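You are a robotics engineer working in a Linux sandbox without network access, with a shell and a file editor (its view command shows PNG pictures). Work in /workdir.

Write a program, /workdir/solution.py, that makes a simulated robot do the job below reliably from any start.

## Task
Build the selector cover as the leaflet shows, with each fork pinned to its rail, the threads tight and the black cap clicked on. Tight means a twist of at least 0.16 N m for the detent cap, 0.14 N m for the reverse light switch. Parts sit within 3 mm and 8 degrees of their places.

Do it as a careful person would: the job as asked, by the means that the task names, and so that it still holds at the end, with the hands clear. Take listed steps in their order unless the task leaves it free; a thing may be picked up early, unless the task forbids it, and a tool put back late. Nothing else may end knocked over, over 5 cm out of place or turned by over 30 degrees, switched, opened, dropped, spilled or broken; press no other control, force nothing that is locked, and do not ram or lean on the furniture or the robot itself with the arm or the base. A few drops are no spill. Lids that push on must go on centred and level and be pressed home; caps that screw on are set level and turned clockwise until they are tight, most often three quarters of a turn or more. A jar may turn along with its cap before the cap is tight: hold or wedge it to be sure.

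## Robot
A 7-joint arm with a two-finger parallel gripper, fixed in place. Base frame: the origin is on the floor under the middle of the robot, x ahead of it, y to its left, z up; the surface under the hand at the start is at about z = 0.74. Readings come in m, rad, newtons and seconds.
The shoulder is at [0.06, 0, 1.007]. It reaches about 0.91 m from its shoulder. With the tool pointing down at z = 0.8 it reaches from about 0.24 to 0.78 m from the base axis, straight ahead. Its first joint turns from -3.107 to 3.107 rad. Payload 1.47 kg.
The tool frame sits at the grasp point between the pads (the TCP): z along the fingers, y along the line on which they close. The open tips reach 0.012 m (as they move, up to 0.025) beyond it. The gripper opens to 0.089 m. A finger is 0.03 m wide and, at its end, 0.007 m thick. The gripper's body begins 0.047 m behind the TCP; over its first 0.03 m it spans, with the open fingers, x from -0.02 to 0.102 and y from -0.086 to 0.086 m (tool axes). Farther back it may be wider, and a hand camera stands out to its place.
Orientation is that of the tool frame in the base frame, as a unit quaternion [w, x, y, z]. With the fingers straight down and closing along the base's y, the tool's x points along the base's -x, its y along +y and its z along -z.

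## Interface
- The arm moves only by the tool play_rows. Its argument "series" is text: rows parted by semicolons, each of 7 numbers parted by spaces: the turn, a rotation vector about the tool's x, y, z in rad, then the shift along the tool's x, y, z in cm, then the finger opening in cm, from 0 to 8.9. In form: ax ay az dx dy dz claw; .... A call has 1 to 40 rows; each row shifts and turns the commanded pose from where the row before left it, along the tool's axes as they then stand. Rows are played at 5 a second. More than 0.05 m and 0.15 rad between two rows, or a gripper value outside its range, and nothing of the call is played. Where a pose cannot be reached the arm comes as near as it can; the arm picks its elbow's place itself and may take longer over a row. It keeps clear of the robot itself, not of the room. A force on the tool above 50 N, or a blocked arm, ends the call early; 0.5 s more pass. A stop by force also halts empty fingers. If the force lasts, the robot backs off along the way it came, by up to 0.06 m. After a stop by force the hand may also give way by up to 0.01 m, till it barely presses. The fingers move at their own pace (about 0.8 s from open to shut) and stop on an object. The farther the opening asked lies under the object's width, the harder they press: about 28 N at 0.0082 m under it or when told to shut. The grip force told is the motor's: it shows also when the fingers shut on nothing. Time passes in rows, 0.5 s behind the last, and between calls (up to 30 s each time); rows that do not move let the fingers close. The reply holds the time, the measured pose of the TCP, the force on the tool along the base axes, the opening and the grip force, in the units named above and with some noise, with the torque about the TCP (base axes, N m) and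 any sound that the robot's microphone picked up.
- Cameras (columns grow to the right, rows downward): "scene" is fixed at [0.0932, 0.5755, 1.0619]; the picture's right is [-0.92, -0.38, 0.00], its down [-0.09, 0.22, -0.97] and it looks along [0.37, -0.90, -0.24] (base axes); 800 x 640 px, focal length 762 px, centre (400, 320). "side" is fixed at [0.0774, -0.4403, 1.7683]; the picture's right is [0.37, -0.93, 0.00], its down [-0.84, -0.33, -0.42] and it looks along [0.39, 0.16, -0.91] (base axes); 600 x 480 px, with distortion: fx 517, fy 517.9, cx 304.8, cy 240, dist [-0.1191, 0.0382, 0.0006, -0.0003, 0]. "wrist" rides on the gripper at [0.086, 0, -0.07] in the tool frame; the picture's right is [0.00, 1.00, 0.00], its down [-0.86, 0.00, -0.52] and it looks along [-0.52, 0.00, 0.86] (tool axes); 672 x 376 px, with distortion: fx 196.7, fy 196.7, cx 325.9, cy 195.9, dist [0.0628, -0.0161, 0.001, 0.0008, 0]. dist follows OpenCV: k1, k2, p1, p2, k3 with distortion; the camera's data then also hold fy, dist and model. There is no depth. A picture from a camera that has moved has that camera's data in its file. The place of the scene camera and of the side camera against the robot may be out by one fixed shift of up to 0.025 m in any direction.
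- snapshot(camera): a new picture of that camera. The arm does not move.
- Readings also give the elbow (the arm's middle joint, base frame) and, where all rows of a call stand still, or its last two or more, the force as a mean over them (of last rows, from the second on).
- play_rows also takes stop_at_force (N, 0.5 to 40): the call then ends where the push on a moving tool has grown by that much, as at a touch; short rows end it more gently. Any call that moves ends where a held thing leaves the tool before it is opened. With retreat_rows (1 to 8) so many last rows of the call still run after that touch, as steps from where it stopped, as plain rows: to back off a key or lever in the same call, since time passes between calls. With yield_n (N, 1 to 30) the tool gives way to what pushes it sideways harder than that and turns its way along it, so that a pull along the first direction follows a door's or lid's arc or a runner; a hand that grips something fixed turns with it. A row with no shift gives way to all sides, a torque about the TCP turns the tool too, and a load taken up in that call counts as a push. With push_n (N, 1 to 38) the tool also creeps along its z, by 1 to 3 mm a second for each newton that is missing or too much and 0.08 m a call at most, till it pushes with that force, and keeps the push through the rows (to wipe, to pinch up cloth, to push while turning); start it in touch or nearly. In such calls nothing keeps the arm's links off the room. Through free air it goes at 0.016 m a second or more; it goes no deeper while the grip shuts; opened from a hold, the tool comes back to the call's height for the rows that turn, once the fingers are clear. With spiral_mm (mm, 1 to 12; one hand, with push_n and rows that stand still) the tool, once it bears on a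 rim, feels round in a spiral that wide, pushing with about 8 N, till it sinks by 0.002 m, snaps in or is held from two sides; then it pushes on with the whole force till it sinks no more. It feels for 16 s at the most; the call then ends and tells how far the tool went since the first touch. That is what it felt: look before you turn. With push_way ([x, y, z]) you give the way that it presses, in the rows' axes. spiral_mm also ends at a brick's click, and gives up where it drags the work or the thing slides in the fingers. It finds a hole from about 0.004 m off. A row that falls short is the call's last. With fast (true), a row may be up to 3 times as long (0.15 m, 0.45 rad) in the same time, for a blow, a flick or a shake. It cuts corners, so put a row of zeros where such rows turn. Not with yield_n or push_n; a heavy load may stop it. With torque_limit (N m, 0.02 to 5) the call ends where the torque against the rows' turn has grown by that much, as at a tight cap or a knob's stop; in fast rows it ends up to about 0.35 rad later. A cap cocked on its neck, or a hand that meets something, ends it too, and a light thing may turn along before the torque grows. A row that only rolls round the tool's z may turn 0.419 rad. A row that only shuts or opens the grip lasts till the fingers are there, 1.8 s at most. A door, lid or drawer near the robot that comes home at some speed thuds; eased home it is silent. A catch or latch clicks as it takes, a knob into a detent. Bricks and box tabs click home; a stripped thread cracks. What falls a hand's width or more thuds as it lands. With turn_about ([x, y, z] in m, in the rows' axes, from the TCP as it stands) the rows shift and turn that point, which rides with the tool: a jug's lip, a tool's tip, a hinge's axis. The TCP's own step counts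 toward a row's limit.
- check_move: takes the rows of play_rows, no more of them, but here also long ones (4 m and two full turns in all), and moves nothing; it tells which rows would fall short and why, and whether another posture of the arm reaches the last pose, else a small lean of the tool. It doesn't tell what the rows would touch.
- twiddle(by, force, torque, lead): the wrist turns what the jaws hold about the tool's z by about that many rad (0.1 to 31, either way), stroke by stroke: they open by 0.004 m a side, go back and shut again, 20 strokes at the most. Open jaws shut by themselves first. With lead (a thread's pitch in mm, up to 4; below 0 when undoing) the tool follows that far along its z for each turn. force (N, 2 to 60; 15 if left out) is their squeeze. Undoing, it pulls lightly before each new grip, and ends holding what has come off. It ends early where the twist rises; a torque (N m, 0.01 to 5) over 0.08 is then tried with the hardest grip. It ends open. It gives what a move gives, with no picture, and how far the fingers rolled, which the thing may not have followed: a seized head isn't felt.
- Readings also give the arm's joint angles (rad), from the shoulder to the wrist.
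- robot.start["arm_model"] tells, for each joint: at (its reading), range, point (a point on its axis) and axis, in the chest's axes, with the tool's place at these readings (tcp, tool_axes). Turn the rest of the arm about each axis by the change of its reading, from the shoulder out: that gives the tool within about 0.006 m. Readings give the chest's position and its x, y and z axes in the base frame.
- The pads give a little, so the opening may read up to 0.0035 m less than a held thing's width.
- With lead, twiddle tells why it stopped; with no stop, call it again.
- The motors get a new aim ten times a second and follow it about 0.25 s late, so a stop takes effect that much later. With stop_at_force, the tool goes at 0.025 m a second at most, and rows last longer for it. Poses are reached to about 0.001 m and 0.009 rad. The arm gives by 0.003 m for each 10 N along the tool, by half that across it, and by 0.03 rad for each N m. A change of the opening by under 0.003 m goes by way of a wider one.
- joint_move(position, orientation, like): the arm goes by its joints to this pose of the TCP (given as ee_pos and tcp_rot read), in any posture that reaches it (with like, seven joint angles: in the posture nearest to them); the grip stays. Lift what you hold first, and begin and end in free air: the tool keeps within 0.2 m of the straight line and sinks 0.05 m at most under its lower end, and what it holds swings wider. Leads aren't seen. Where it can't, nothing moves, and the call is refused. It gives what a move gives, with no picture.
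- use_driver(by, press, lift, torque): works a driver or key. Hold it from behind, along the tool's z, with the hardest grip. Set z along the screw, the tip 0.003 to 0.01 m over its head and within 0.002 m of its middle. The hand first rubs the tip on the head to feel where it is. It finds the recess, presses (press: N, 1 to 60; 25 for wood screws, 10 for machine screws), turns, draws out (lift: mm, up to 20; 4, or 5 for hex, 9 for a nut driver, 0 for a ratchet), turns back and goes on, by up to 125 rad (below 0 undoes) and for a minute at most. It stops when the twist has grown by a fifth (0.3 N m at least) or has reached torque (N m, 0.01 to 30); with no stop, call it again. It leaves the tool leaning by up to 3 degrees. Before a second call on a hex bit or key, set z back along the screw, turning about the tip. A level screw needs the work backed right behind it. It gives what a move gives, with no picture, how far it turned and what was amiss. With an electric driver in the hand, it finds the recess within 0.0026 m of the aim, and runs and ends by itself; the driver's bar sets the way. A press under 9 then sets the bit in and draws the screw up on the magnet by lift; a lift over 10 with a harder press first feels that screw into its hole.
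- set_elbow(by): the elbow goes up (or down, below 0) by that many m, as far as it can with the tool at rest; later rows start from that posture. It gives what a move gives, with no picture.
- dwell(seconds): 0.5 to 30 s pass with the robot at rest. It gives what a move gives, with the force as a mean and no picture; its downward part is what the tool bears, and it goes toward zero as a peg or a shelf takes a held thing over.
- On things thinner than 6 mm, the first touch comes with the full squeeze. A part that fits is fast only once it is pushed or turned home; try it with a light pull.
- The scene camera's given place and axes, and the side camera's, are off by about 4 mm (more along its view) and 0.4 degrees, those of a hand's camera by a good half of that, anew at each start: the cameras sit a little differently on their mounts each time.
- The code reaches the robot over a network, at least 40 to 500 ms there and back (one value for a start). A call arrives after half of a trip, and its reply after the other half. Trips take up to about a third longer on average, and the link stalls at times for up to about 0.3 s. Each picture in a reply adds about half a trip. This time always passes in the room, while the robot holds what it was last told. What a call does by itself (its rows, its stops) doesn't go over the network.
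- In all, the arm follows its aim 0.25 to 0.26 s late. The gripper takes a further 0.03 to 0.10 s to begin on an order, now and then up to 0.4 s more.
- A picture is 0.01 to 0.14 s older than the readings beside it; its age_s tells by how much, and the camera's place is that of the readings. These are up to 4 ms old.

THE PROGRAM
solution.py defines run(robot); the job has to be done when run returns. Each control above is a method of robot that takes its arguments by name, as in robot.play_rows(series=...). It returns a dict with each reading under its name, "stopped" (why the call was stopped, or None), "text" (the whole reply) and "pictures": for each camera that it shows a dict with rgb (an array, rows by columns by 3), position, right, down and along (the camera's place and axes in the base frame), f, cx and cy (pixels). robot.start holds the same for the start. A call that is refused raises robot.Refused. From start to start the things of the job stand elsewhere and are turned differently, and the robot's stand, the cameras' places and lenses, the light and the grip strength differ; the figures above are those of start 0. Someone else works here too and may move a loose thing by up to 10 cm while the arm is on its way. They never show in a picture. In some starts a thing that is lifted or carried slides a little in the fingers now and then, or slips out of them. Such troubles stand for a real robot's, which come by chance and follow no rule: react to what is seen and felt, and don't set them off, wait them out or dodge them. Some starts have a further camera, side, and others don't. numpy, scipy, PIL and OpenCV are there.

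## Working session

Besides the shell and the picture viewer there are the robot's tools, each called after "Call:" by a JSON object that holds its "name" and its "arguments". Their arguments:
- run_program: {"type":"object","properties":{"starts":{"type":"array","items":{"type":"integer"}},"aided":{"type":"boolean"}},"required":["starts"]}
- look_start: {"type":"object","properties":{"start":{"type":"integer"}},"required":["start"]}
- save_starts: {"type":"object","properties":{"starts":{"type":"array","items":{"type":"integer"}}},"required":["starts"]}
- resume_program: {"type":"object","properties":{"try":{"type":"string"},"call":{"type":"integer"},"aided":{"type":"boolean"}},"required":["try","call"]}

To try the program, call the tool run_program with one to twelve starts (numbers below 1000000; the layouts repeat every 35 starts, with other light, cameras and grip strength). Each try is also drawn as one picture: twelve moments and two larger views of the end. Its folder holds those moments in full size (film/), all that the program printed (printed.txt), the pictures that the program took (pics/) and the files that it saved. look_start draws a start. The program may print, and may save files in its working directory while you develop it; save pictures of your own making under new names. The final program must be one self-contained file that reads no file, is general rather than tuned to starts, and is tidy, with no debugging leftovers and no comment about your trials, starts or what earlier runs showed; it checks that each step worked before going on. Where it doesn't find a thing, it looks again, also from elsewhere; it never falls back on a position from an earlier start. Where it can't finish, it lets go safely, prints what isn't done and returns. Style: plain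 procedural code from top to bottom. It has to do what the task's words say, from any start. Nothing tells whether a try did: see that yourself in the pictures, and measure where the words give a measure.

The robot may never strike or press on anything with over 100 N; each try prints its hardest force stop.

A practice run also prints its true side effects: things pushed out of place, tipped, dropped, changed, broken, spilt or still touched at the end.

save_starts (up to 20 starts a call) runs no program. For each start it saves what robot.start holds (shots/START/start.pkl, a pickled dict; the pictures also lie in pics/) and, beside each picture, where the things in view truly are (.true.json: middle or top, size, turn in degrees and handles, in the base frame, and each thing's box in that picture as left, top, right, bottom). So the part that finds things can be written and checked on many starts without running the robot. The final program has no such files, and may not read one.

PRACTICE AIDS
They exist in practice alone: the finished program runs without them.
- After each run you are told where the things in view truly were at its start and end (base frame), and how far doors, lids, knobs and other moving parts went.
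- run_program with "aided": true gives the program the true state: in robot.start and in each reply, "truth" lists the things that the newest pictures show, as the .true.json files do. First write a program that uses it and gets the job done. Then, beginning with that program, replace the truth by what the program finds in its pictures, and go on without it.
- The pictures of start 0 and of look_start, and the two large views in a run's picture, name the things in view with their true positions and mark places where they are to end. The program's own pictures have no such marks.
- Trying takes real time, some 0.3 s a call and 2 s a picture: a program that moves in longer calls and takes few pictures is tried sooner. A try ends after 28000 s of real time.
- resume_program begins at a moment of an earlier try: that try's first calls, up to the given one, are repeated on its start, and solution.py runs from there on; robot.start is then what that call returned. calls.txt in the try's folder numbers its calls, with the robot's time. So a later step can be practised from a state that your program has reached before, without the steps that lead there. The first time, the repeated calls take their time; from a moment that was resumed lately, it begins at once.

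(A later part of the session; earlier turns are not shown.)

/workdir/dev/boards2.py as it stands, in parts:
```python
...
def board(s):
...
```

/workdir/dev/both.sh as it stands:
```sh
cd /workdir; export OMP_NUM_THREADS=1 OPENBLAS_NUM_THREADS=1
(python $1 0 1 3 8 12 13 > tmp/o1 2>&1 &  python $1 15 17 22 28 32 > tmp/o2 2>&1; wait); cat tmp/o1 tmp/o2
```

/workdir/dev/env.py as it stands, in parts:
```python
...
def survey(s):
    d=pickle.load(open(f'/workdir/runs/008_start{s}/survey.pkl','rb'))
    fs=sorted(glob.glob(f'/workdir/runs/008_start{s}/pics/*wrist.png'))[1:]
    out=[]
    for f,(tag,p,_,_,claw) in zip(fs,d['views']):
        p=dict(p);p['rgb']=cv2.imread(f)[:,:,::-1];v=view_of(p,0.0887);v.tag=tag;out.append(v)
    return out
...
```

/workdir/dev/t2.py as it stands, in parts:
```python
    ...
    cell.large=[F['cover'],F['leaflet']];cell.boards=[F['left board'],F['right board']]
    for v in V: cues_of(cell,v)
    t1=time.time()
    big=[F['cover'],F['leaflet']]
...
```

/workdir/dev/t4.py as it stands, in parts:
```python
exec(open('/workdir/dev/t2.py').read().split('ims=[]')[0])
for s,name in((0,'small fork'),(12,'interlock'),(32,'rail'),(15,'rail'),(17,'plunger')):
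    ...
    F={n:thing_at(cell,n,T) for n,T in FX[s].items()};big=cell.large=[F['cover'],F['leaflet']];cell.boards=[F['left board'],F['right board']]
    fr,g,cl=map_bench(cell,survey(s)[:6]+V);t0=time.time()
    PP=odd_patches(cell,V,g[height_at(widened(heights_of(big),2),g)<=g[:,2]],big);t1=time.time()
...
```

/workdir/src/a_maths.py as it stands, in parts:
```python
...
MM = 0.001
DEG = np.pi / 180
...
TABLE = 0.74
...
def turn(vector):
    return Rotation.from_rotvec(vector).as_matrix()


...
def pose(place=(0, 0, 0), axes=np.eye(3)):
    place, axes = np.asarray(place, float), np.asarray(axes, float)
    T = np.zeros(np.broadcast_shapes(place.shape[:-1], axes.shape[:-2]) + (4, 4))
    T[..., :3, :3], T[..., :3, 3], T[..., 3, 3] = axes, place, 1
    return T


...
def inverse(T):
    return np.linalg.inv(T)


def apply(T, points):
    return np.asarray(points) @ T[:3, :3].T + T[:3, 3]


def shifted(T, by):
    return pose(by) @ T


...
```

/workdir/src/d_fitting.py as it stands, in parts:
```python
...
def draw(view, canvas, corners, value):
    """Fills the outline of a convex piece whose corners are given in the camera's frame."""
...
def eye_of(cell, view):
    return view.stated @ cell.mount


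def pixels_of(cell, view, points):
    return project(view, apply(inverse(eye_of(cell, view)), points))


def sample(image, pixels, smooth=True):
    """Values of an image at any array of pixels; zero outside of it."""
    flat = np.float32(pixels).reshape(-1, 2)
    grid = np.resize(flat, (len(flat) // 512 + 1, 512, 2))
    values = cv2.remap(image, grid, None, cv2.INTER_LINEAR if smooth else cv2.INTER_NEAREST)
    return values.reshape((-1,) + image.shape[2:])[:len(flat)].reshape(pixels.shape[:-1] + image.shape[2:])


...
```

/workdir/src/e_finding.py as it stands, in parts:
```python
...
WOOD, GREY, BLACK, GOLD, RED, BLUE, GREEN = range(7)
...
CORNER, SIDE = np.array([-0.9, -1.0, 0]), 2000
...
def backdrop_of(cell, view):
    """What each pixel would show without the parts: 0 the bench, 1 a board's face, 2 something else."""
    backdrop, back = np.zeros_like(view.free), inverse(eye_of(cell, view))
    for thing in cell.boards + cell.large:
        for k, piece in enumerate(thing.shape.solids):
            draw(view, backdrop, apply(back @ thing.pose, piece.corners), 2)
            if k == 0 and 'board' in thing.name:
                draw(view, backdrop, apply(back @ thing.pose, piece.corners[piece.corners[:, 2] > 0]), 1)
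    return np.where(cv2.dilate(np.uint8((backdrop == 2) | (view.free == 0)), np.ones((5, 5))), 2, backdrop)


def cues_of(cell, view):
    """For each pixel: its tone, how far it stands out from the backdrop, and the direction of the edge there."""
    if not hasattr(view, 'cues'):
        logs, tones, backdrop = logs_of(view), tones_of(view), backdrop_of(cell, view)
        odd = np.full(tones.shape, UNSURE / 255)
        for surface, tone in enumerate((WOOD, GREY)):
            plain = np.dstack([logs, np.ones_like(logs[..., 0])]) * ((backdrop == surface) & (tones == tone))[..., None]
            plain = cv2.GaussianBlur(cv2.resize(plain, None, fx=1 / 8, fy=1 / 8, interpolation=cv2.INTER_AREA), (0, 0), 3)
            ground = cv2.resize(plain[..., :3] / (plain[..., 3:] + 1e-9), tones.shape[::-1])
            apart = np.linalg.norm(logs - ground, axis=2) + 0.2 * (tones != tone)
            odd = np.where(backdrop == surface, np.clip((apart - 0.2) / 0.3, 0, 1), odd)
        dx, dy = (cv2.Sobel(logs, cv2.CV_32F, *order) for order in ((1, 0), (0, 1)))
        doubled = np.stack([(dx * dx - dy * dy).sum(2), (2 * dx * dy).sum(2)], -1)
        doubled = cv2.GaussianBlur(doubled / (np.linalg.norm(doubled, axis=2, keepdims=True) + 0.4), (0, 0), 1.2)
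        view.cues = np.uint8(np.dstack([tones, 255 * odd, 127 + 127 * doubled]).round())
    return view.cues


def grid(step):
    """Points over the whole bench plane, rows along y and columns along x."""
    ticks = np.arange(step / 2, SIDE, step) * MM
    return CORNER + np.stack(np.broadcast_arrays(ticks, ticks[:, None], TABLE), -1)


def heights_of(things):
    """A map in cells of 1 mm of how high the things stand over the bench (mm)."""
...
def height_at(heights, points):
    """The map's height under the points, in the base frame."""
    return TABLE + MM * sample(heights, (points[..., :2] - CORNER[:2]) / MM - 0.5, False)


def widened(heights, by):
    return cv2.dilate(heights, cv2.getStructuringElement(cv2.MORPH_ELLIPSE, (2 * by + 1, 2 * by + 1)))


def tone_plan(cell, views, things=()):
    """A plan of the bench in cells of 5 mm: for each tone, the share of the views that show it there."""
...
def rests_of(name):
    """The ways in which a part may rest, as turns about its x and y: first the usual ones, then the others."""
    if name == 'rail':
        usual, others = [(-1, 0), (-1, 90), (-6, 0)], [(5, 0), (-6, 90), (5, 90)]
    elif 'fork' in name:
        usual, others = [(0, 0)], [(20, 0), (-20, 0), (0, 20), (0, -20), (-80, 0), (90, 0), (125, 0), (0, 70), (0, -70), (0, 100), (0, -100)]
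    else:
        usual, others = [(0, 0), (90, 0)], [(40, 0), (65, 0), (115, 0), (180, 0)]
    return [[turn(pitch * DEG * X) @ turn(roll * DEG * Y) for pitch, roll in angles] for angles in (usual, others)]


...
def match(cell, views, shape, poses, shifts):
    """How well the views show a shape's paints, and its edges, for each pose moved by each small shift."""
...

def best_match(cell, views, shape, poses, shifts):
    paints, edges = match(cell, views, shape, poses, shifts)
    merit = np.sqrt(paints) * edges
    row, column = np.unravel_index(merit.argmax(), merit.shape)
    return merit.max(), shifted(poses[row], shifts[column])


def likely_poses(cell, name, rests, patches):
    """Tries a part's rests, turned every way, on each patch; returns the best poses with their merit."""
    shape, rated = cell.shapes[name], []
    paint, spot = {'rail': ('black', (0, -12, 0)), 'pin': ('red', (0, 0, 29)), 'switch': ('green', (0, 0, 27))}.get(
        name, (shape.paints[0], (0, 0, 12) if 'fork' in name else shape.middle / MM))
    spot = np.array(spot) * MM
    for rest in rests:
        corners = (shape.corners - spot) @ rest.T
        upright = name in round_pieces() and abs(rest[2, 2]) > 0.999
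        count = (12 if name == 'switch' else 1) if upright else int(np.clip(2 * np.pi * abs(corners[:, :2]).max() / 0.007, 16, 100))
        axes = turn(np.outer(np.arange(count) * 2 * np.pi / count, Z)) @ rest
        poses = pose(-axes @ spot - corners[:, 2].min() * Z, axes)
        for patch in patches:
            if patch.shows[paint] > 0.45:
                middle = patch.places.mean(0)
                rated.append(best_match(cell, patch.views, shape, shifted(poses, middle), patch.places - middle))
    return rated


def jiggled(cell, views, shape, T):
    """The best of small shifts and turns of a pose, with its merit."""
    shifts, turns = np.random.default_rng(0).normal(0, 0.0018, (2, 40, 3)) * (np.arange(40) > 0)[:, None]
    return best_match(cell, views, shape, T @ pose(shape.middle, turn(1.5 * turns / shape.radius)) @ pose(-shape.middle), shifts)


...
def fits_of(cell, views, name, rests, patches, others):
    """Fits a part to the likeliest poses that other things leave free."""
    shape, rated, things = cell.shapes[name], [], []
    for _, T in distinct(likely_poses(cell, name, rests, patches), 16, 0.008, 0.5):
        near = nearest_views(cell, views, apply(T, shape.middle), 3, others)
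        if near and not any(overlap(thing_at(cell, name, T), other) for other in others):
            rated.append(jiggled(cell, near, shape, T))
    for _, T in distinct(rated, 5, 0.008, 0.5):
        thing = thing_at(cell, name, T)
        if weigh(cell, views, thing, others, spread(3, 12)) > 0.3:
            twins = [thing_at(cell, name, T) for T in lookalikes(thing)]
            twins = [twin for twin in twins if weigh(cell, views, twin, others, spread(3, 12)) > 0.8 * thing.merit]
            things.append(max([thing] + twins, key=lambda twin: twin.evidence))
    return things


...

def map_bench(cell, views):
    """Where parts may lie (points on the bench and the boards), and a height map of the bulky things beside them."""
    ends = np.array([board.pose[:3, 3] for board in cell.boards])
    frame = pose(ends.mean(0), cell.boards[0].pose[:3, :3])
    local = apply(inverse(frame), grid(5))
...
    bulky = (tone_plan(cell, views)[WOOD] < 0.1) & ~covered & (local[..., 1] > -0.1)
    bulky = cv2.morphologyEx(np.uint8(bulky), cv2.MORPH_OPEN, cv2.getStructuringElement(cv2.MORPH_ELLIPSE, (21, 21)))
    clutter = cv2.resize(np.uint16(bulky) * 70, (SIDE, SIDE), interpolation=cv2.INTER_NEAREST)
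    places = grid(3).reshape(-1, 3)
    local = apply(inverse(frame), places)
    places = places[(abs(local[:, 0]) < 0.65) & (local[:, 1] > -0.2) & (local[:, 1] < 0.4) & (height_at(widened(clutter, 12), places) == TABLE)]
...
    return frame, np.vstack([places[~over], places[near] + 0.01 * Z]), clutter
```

```bash
cd /workdir; python - <<'E'
p='/workdir/src/e_finding.py';s=open(p).read()
s=s.replace("""    backdrop, back = np.zeros_like(view.free), inverse(eye_of(cell, view))
""","""    backdrop, back = np.zeros_like(view.free), inverse(eye_of(cell, view))
    ground = apply(back @ cell.bench, np.stack(np.meshgrid(np.arange(-0.8, 0.8, 0.02), np.arange(-0.5, 0.001, 0.02), 0), -1))
    draw(view, backdrop, ground.reshape(-1, 3), 2)
""")
s=s.replace("""        view.cues = np""","""        doubled[backdrop == 2] *= 0.5
        view.cues = np""")
a=s.index('def map_bench')
s=s[:a]+'''def find_bench(cell, views):
    """The bench's frame: on its front edge between the boards, with y toward the back."""
    frame = pose(np.mean([board.pose[:3, 3] for board in cell.boards], 0), cell.boards[0].pose[:3, :3])
    depths = np.arange(-0.3, -0.13, 0.002)
    points = apply(frame, np.stack(np.meshgrid(np.arange(-0.4, 0.4, 0.01), depths, 0), -1)[:, :, 0])
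    steps = 0
    for view in views:
        pixels = pixels_of(cell, view, points)
        free = sample(view.free, pixels, False)
        steps += np.sum(np.diff(np.log(sample(view.rgb, pixels)[..., 0] + 4.0), axis=0) * free[1:] * free[:-1], 1)
    return frame @ pose((depths[steps.argmax()] + 0.001) * Y)


def map_bench(cell, views):
    """Where parts may lie (points on the bench and the boards), and a height map of the bulky things beside them."""
    covered = height_at(widened(heights_of(cell.boards + cell.large), 3), grid(5)) > TABLE
    bulky = (tone_plan(cell, views)[WOOD] < 0.1) & ~covered & (apply(inverse(cell.bench), grid(5))[..., 1] > 0.08)
    bulky = cv2.morphologyEx(np.uint8(bulky), cv2.MORPH_OPEN, cv2.getStructuringElement(cv2.MORPH_ELLIPSE, (21, 21)))
    clutter = cv2.resize(np.uint16(bulky) * 70, (SIDE, SIDE), interpolation=cv2.INTER_NEAREST)
    places = grid(3).reshape(-1, 3)
    along, depth, _ = apply(inverse(cell.bench), places).T
    places = places[(abs(along) < 0.65) & (depth > -0.004) & (depth < 0.58) & (height_at(widened(clutter, 12), places) == TABLE)]
    over, near = (height_at(widened(heights_of(cell.boards), by), places) > TABLE for by in (0, 12))
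    return np.vstack([places[~over], places[near] + 0.01 * Z]), clutter
'''
s=s.replace('''def best_match(cell, views, shape, poses, shifts):
    paints, edges = match(cell, views, shape, poses, shifts)
    merit = np.sqrt(paints) * edges
    row, column = np.unravel_index(merit.argmax(), merit.shape)
    return merit.max(), shifted(poses[row], shifts[column])
''','''def best_matches(cell, views, shape, poses, shifts, count):
    paints, edges = match(cell, views, shape, poses, shifts)
    merit = np.sqrt(paints) * edges
    return [(merit[k].max(), shifted(poses[k], shifts[merit[k].argmax()])) for k in np.argsort(-merit.max(1))[:count]]
''')
s=s.replace("rated.append(best_match(cell, patch.views, shape, shifted(poses, middle), patch.places - middle))","rated += best_matches(cell, patch.views, shape, shifted(poses, middle), patch.places - middle, 4)")
s=s.replace("return best_match(cell, views, shape, T @ pose(shape.middle, turn(1.5 * turns / shape.radius)) @ pose(-shape.middle), shifts)","return best_matches(cell, views, shape, T @ pose(shape.middle, turn(1.5 * turns / shape.radius)) @ pose(-shape.middle), shifts, 1)[0]")
s=s.replace(".max() / 0.007, 16, 100))",".max() / 0.005, 16, 110))")
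s=s.replace("""        usual, others = [(-1, 0), (-1, 90), (-6, 0)], [(5, 0), (-6, 90), (5, 90)]
""","""        usual, others = [(-1, 0), (-1, 90), (-5, 0)], [(5, 0), (-5, 90), (5, 90), (0, 0, 6), (2, 0)]
""")
s=s.replace("""    return [[turn(pitch * DEG * X) @ turn(roll * DEG * Y) for pitch, roll in angles] for angles in (usual, others)]""","""    return [[pose(sum(lift) * MM * Z, turn(pitch * DEG * X) @ turn(roll * DEG * Y)) for pitch, roll, *lift in rests] for rests in (usual, others)]""")
s=s.replace("as turns about its x and y:","as turns about its x and y and a lift:")
s=s.replace("(shape.corners - spot) @ rest.T","(shape.corners - spot) @ rest[:3, :3].T").replace("Z)) @ rest\n        poses = pose(-axes @ spot - corners[:, 2].min() * Z, axes)","Z)) @ rest[:3, :3]\n        poses = pose(rest[:3, 3] - axes @ spot - corners[:, 2].min() * Z, axes)")
s=s.replace("if patch.shows[paint] > 0.45:","if patch.shows[paint] > (0.55 if paint == 'black' else 0.45):")
s=s.replace("patches), 16, 0.008, 0.5):","patches), 24, 0.01, 0.5):")
open(p,'w').write(s)
for p in ('/workdir/dev/t2.py','/workdir/dev/t4.py'):
    s=open(p).read()
    s=s.replace("    for v in V: cues_of(cell,v)\n","").replace("fr,g,cl=map_bench(","cell.bench=find_bench(cell,survey(s)[:6]);n0=(inverse(cell.boards[1].pose)@cell.bench)[1,3].round(3);g,cl=map_bench(").replace("n0=0;","")
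    open(p,'w').write(s)
E
bash dev/both.sh dev/t2.py
```

```text
0 -0.188 t 0.0 1.0 16.5 
    rail tilt 1/87 d 1 m 0.53 | true m 0.65 odd 2 views [0.21, 0.21, 0.23, 0.24]
1 -0.191 t 0.0 1.1 27.6 
    rail tilt 4/2 d 729 m 0.67 | true m 0.37 odd 2 views [0.34, 0.44]
    plunger tilt 0/0 d 472 m 0.57 | true m 0.62 odd 2 views [0.22, 0.23, 0.26, 0.26]
3 -0.185 t 0.0 2.0 40.8 
    plunger tilt 0/1 d 191 m 0.58 | true m 0.00 odd 2 views [0.22]
8 -0.163 t 0.0 1.6 24.9 
12 -0.193 t 0.0 1.6 42.9 
    big fork tilt 0/0 d 1000 m 0.00 | true m 0.00 odd 1 views [0.31]
    interlock tilt 0/0 d 1000 m 0.00 | true m 0.69 odd 2 views [0.23, 0.24, 0.25, 0.25]
    cap tilt 0/0 d 167 m 0.77 | true m 0.00 odd 2 views []
13 -0.183 t 0.0 1.4 22.8 
    pin tilt 50/61 d 3 m 0.49 | true m 0.16 odd 1 views [0.22, 0.24, 0.28, 0.29]
15 -0.174 t 0.0 1.0 26.4 
    rail tilt 0/2 d 653 m 0.41 | true m 0.47 odd 1 views [0.28, 0.29, 0.31, 0.31]
    spring tilt 0/9 d 3 m 0.49 | true m 0.46 odd 2 views [0.3, 0.3, 0.31, 0.31]
    interlock tilt 0/0 d 1000 m 0.00 | true m 0.42 odd 1 views [0.31, 0.31, 0.32, 0.32]
    breather tilt 35/54 d 2 m 0.56 | true m 0.49 odd 2 views [0.29, 0.31, 0.31, 0.33]
17 -0.189 t 0.0 1.5 47.7 
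    rail tilt 6/178 d 6 m 0.52 | true m 0.68 odd 2 views [0.28, 0.31, 0.32, 0.33]
    plunger tilt 0/1 d 607 m 0.64 | true m 0.54 odd 2 views [0.27, 0.29, 0.3, 0.31]
    small fork tilt 20/62 d 673 m 0.46 | true m 0.35 odd 2 views [0.31, 0.32, 0.35, 0.39]
22 -0.189 t 0.0 1.7 33.0 
    cap tilt 0/91 d 527 m 0.67 | true m 0.55 odd 1 views [0.22, 0.22, 0.22, 0.27]
28 -0.189 t 0.0 1.4 57.5 
    plunger tilt 0/36 d 240 m 0.41 | true m 0.54 odd 1 views [0.22, 0.23, 0.28, 0.31]
32 -0.195 t 0.0 1.1 29.7 
    rail tilt 1/6 d 215 m 0.37 | true m 0.57 odd 1 views [0.23, 0.26, 0.26, 0.27]
    rail tilt 0/6 d 1025 m 0.37 | true m 0.63 odd 2 views [0.22, 0.24, 0.24, 0.27]
```

```bash
cd /workdir; ls; ls src dev runs | head -120; wc -l src/*.py
```

```text
__pycache__
dev
pics
runs
shots
solution.py
src
start0
tmp
tools_montage.py
tools_truth.py
dev:
arm0.py
boards.py
boards2.py
both.sh
build.sh
cam.py
chk.py
chk33.py
col.py
col2.py
env.py
ex1.py
ex2.py
ex3.py
ex4.py
fitcover.py
fitparts.py
leaf.py
lib0.py
lib1.py
m1.py
mech0.py
mkmounts.py
odd.py
parts.py
refine.py
sh.py
t1.py
t2.py
t3.py
t4.py
v1.py
v2.py
v3.py
v4.py
vw.py

runs:
003_start1
004_start0
005_start0
006_start0
007_start0
007_start34
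007_start6
008_start0
008_start1
008_start12
008_start13
008_start15
008_start17
008_start22
008_start28
008_start3
008_start32
008_start33
008_start8
009_start7
010_start7
011_start7
012_start23
013_start23
014_start23
015_start23

src:
a_maths.py
b_solids.py
c_shapes.py
d_fitting.py
e_finding.py
f_arm.py
   79 src/a_maths.py
  117 src/b_solids.py
  117 src/c_shapes.py
  146 src/d_fitting.py
  352 src/e_finding.py
  105 src/f_arm.py
  916 total
```

```bash
cd /workdir; cat src/a_maths.py src/b_solids.py src/c_shapes.py
```

```text
"""Builds the selector cover.

The hand camera surveys the bench and shape models are fitted to the edges in its pictures.
Each part is then picked, measured in the hand, fitted by touch and checked.
Shapes are given in millimetres; everything else is in metres, radians and newtons.
"""
from types import SimpleNamespace as Record

import cv2
import numpy as np
from scipy import sparse
from scipy.spatial import ConvexHull
from scipy.spatial.transform import Rotation

MM = 0.001
DEG = np.pi / 180
X, Y, Z = np.eye(3)
TABLE = 0.74


# ---------------------------------------------------------------- poses

def unit(v):
    v = np.asarray(v, float)
    return v / (np.linalg.norm(v, axis=-1, keepdims=True) + 1e-12)


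def wrap(angle):
    return (angle + np.pi) % (2 * np.pi) - np.pi


def turn(vector):
    return Rotation.from_rotvec(vector).as_matrix()


def turn_of(matrix):
    return Rotation.from_matrix(matrix).as_rotvec()


def pose(place=(0, 0, 0), axes=np.eye(3)):
    place, axes = np.asarray(place, float), np.asarray(axes, float)
    T = np.zeros(np.broadcast_shapes(place.shape[:-1], axes.shape[:-2]) + (4, 4))
    T[..., :3, :3], T[..., :3, 3], T[..., 3, 3] = axes, place, 1
    return T


def axes_from(z, x):
    z = unit(z)
    x = unit(x - z * np.sum(z * x, -1, keepdims=True))
    return np.stack(np.broadcast_arrays(x, np.cross(z, x), z), -1)


def inverse(T):
    return np.linalg.inv(T)


def apply(T, points):
    return np.asarray(points) @ T[:3, :3].T + T[:3, 3]


def shifted(T, by):
    return pose(by) @ T


def turned(T, vector, about):
    R = turn(vector)
    return pose(about - R @ about, R) @ T


def heading(angle):
    return np.stack([np.cos(angle), np.sin(angle), np.zeros_like(angle)], -1)


def bearing(v):
    return np.arctan2(v[..., 1], v[..., 0])


def gap_between(A, B):
    return np.linalg.norm(A[:3, 3] - B[:3, 3]), np.linalg.norm(turn_of(A[:3, :3].T @ B[:3, :3]))


# ---------------------------------------------------------------- solids

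def circle(radius, sides=24):
    return radius * 2 / (1 + np.cos(np.pi / sides)) * heading(np.arange(sides) * 2 * np.pi / sides)[:, :2]


def solid(corners, paint):
    return Record(corners=np.asarray(corners, float) * MM, paint=paint, hole=False)


def prism(outline, low, high, paint):
    return solid([(x, y, z) for x, y in outline for z in (low, high)], paint)


def box(xs, ys, zs, paint):
    return prism([(x, y) for x in xs for y in ys], *zs, paint)


def lathe(profile, paint, at=(0, 0), along=2):
    """A round piece along the x, y or z axis (0, 1, 2), from pairs of radius and height."""
    return solid([np.insert(p + at, along, height) for radius, height in profile for p in circle(radius)], paint)


def rod(radius, ends, paint, at=(0, 0), along=2):
    return lathe([(radius, end) for end in ends], paint, at, along)


def hexagon(radius, ends, paint, at=(0, 0), phase=0):
    return prism(radius * heading(np.arange(phase, 360, 60) * DEG)[:, :2] + at, *ends, paint)


def bore(radius, ends, at=(0, 0), along=2):
    """A hole: it shows as its rims only."""
    piece = rod(radius, ends, 'hole', at, along)
    piece.hole = True
    return piece


def depth_in(shape, points):
    """How far each point lies inside each solid of a shape (below 0: outside)."""
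    return -np.maximum.reduceat(points @ shape.planes[:, :3].T + shape.planes[:, 3], shape.firsts, axis=-1)


def edges_of(hull, spacing):
    """Samples along a hull's edges: place, stretch, and the normals of the two faces."""
    rows = []
    for face, (triangle, others) in enumerate(zip(hull.simplices, hull.neighbors)):
        for k, other in enumerate(others):
            n1, n2 = hull.equations[[face, other], :3]
            if other > face and n1 @ n2 < 0.9999:
                a, b = hull.points[np.delete(triangle, k)]
                count = max(1, round(np.linalg.norm(b - a) / spacing))
                rows += [(a + (b - a) * (i + 0.5) / count, (b - a) / count, n1, n2) for i in range(count)]
    return np.array(rows)


def skin_of(hull, spacing):
    """Samples over a hull's faces: place and normal."""
    a, b, c = hull.points[hull.simplices].transpose(1, 0, 2)
    areas = np.cumsum(np.linalg.norm(np.cross(b - a, c - a), axis=1) / 2)
    count = int(areas[-1] / spacing ** 2) + 4
    face = np.searchsorted(areas, (np.arange(count) + 0.5) / count * areas[-1])
    u, v = (np.outer([0.7548777, 0.5698403], np.arange(count) + 1) % 1)[..., None]
    u, v = np.where(u + v > 1, (1 - u, 1 - v), (u, v))
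    return np.stack([a[face] + u * (b - a)[face] + v * (c - a)[face], hull.equations[face, :3]], 1)


def shape_of(pieces, spacing=2.0):
    """Joins convex pieces and samples the edges and faces that stay on the outside."""
    solids = [p for p in pieces if not p.hole]
    hulls = [ConvexHull(p.corners) for p in solids]
    planes = [np.unique(h.equations.round(7), axis=0) for h in hulls]
    shape = Record(solids=solids, planes=np.vstack(planes).astype(np.float32),
                   firsts=np.cumsum([0] + [len(p) for p in planes[:-1]]),
                   corners=np.vstack([p.corners for p in solids]))
    edges, skins, paints = [], [], []
    for piece, hull in zip(solids, hulls):
        rows = edges_of(hull, spacing * MM)
        across = np.cross(unit(rows[:, 1]), rows[:, 2])
        probes = rows[:, None, 0] + 0.15 * MM * (heading(np.arange(7.5, 360, 15) * DEG)[:, :2] @ np.stack([rows[:, 2], across], 1))
        filled = np.array([(depth_in(shape, p).max(1) > 0).mean() for p in probes])
        smooth = np.sum(rows[:, 2] * rows[:, 3], 1) > 0.95
        edges.append(rows[np.where(smooth, filled < 0.6, (abs(filled - 0.5) > 0.06) & (filled < 0.95))])
        skin = skin_of(hull, 1.3 * spacing * MM)
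        skins.append(skin[depth_in(shape, skin[:, 0] + 0.3 * MM * skin[:, 1]).max(1) < 0])
        paints += [piece.paint] * len(skins[-1])
    for piece in pieces:
        if piece.hole:
            hull = ConvexHull(piece.corners)
            rows = edges_of(hull, spacing * MM)
            rows = rows[np.sum(rows[:, 2] * rows[:, 3], 1) < 0.95]
            axis = unit(piece.corners[-1] - piece.corners[len(piece.corners) // 2 - 1])
            outward = axis * np.sign((rows[:, 0] - piece.corners.mean(0)) @ axis)[:, None]
            rows[:, 2], rows[:, 3] = outward, np.zeros(3)
            edges.append(rows[depth_in(shape, rows[:, 0] + 0.5 * MM * outward).max(1) < 0])
    shape.edges, shape.skin, shape.paints = np.vstack(edges), np.vstack(skins), np.array(paints)
    shape.smooth = np.sum(shape.edges[:, 2] * shape.edges[:, 3], 1) > 0.95
    shape.middle = (shape.corners.min(0) + shape.corners.max(0)) / 2
    shape.radius = np.linalg.norm(shape.corners - shape.middle, axis=1).max()
    return shape


def hidden_by(shape, points, eye):
    """Which points the shape hides from the eye (all in the shape's frame)."""
    hidden = np.zeros(len(points), bool)
    ways = unit(eye - points)
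    offset = shape.middle - points
    near = np.linalg.norm(offset - ways * np.maximum(np.sum(offset * ways, 1), 0)[:, None], axis=1) < shape.radius
    above = np.float32(points[near]) @ shape.planes[:, :3].T + (shape.planes[:, 3] + np.float32(0.2 * MM))
    rate = np.float32(ways[near]) @ shape.planes[:, :3].T + np.float32(1e-9)
    crossing = -above / rate
    enter = np.maximum.reduceat(np.where(rate < 0, crossing, 0), shape.firsts, axis=1)
    leave = np.minimum.reduceat(np.where(rate > 0, crossing, 1), shape.firsts, axis=1)
    hidden[near] = (np.maximum(enter, 0) < leave).any(1)
    return hidden


# ---------------------------------------------------------------- the hand

def tip_reach(opening):
    """How far the finger tips stand out beyond the TCP."""
    return (np.sqrt(55 ** 2 - (opening / MM / 2 - 8.9) ** 2) - 29.85) * MM


def hand_pieces(opening):
    """The pads and ribs of the fingers, their links, the gripper's body and the camera."""
    inner, tip = opening / MM / 2, tip_reach(opening) / MM
    pad = [(x, y, z) for x, z in ((-12, 0), (12, 0), (-15, -3), (15, -3), (-15, -45), (15, -45)) for y in (0, 7)]
    rib = [(x, y, z) for x in (-9, 9) for y in (0, 13) for z in (-10, -45)]
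    link = [(x, y, z) for x in (-16, 16) for y, z in ((0, -42), (16, -40), (36, -60), (36, -72), (0, -72))]
    fingers = [solid((np.array(part) + [0, inner, tip]) * [1, side, 1], 'hand') for part in (pad, rib, link) for side in (-1, 1)]
    body = [(x * side, y, z) for x, z in ((27, -47), (40, -77), (40, -160)) for side in (-1, 1) for y in (-55, 55)]
    return fingers + [solid(body, 'hand'), box((68, 102), (-22, 22), (-95, -52), 'hand')]


# ---------------------------------------------------------------- the parts

def cover_pieces():
    """Origin under the middle of the base; the rails run along y and go in from -y."""
    half = [(52, -67.7), (103.8, -58.7), (109.7, -51.5), (109.7, 6), (106, 14), (55.8, 67.8)]
    pieces = [box((-115, 115), (-75, 75), (0, 11.3), 'blue'),
              prism([(s * x, y) for x, y in half for s in (-1, 1)], 11.3, 18.3, 'grey'),
              rod(12.7, (18.3, 29.8), 'grey', (-90, -38)), bore(7.3, (17, 29.8), (-90, -38)),
              rod(10, (18.3, 25.7), 'grey', (90, -38)), rod(4.7, (25.7, 35), 'grey', (90, -38))]
    for s in (-1, 1):
        x = 34 * s
        pieces += [box((x - 15.3, x + 15.3), (-33.3, 11.3), (18.3, 27.3), 'blue'),
                   box((27.8 * s, 47.7 * s), (-61.8, -44.2), (18.3, 53.7), 'grey'),
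                   box((20.3 * s, 27.8 * s), (-58.5, -47.5), (18.3, 34.5), 'grey'),
                   box((x - 15, x + 15), (36, 64.2), (18.3, 53.8), 'grey'),
                   rod(10, (53.8, 62), 'grey', (x, 50)), bore(7, (50, 62), (x, 50)),
                   bore(6.2, (-61.8, -44.2), (x, 40), 1), bore(6.2, (36, 64.2), (x, 40), 1),
                   hexagon(5.2, (18.3, 21.6), 'grey', (91.7 * s, 2.1), 30)]
        for t in (-1, 1):
            pieces += [box((x + 12.85 * t, x + 15.3 * t), (-33.3, 11.3), (27.3, 31), 'blue'),
                       box((x - 12.85, x + 12.85), (-11 + 19.85 * t, -11 + 22.3 * t), (27.3, 31), 'blue'),
                       box((20.3 * s, 27.8 * s), (-53 + 5.5 * t, -53 + 8.8 * t), (18.3, 53.7), 'grey')]
    return pieces


def fork_pieces(radius, paint):
    """Origin under the middle of the hub; the prongs stand at its +y end."""
    centre, radii = 26 + radius, (radius - 5.8, radius - 0.2)
    arc = np.linspace(np.pi, 2 * np.pi, 13)
    bow = [solid([(r * np.cos(a), y, centre + r * np.sin(a)) for r in radii for a in ends for y in (12.2, 17.8)], paint)
           for ends in zip(arc, arc[1:])]
    tips = [box(s * np.array(radii), (12.2, 17.8), (centre, centre + 8.8), paint) for s in (-1, 1)]
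    return [box((-12, 12), (-19, 19), (0, 24), paint), box((-7.5, 7.5), (12.2, 17.8), (24, 28), paint),
            bore(6.1, (-19, 19), (0, 12), 1), bore(2.4, (0, 24), (0, -10)), *bow, *tips]


def rail_pieces():
    """Origin on the axis where the head ends; the shaft runs along +y, the pin hole along z."""
    return [rod(6, (0, 108.5), 'steel', along=1), rod(5, (108.5, 115.5), 'steel', along=1),
            lathe([(6, 115.5), (6, 127), (3.2, 130)], 'steel', along=1), bore(2.5, (-5.7, 5.7), (0, 41)),
            box((-9.8, 9.8), (-7.8, 0), (-8.7, 8.7), 'black'), box((-6, 6), (-17, -7.8), (-8.7, 8.7), 'black'),
            box((-9.8, 9.8), (-24.8, -17), (-8.7, 8.7), 'black')]


def round_pieces():
    """The turned parts by name; each stands on its origin, with its axis along z."""
    return {
        'pin': [lathe([(0.8, 0), (2.3, 4.4), (2.3, 23.5)], 'steel'), rod(6.3, (23.5, 35), 'red')],
        'plunger': [lathe([(1.1, 0), (5.9, 4.9), (5.9, 28)], 'steel'), rod(2.9, (28, 38), 'steel')],
        'spring': [rod(5.2, (0.5, 15.5), 'navy')],
        'cap': [rod(14.3, (0, 18.5), 'gold'), rod(13.9, (18.5, 38), 'gold'), bore(11.3, (0, 18))],
        'breather': [rod(9.8, (0, 14.5), 'black'), bore(5.7, (0, 10))],
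        'interlock': [lathe([(5, 9.8), (7, 11), (7, 43), (5, 44.2)], 'gold'),
                      lathe([(3, 0), (5, 2), (5, 9.8)], 'gold'), lathe([(5, 44.2), (5, 52), (3, 54)], 'gold')],
        'switch': [rod(5.5, (0, 10.3), 'steel'), hexagon(13.8, (10.3, 22), 'steel'), rod(9.8, (22, 32.7), 'green'),
                   box((-4.5, -3.5), (-3, 3), (32.7, 40), 'gold'), box((3.5, 4.5), (-3, 3), (32.7, 40), 'gold')]}


def block(middle, half, heights):
    return box(*[(m - h, m + h) for m, h in zip(middle, half)], heights, 'grey')


def socket(middle, outer, inner, top):
    wall = (outer - inner) / 2
    return [block(middle + s * (inner + wall) * way, half, (10, top))
            for s in (-1, 1) for way, half in ((X[:2], (wall, outer)), (Y[:2], (inner, wall)))]


def cradle(middle, way, top):
    return [block(middle + s * 8.2 * way[:2], 2.7 - 0.7 * way[:2], (10, top)) for s in (-1, 1)]


def board_pieces(s):
    """A parts board with its holders; `s` is 1 for the left board and -1 for the right one."""
    pieces = [block((0, 0), (119.5, 114.2), (0, 10)), rod(8.8, (10, 17.3), 'grey', (-20 * s, 70)),
              rod(2.3, (10, 16), 'grey', (-35 * s, -15)),
              *socket((25 * s, -15), 11.3, 6.5, 22), *socket((85 * s, -15), 7.9, 2.9, 26),
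              *cradle((-90 * s, 45), X, 18), *cradle((-90 * s, -30), X, 18)]
    if s > 0:
        return pieces + cradle((9, -80), Y, 21) + cradle((51, -80), Y, 21)
    return pieces + socket((-70, -80), 11.3, 6.5, 21)


def leaflet_pieces():
    """Origin under the middle of the card's lower edge; it leans back toward +y."""
    steps = np.linspace((0, 4), (147, 264), 23)
    card = [solid([(x, y + t, z) for x in (-210, 210) for y, z in ends for t in (0, 2)], 'grey') for ends in zip(steps, steps[1:])]
    return card + [box((-209, 209), (2, 162), (0, 3), 'grey')]


def all_shapes():
    shapes = {name: shape_of(pieces, 1.5) for name, pieces in round_pieces().items()}
    shapes.update({'big fork': shape_of(fork_pieces(28, 'gold')), 'small fork': shape_of(fork_pieces(22, 'grey')),
                   'rail': shape_of(rail_pieces()), 'cover': shape_of(cover_pieces(), 3),
                   'left board': shape_of(board_pieces(1), 4), 'right board': shape_of(board_pieces(-1), 4),
                   'leaflet': shape_of(leaflet_pieces(), 8)})
    return shapes
```

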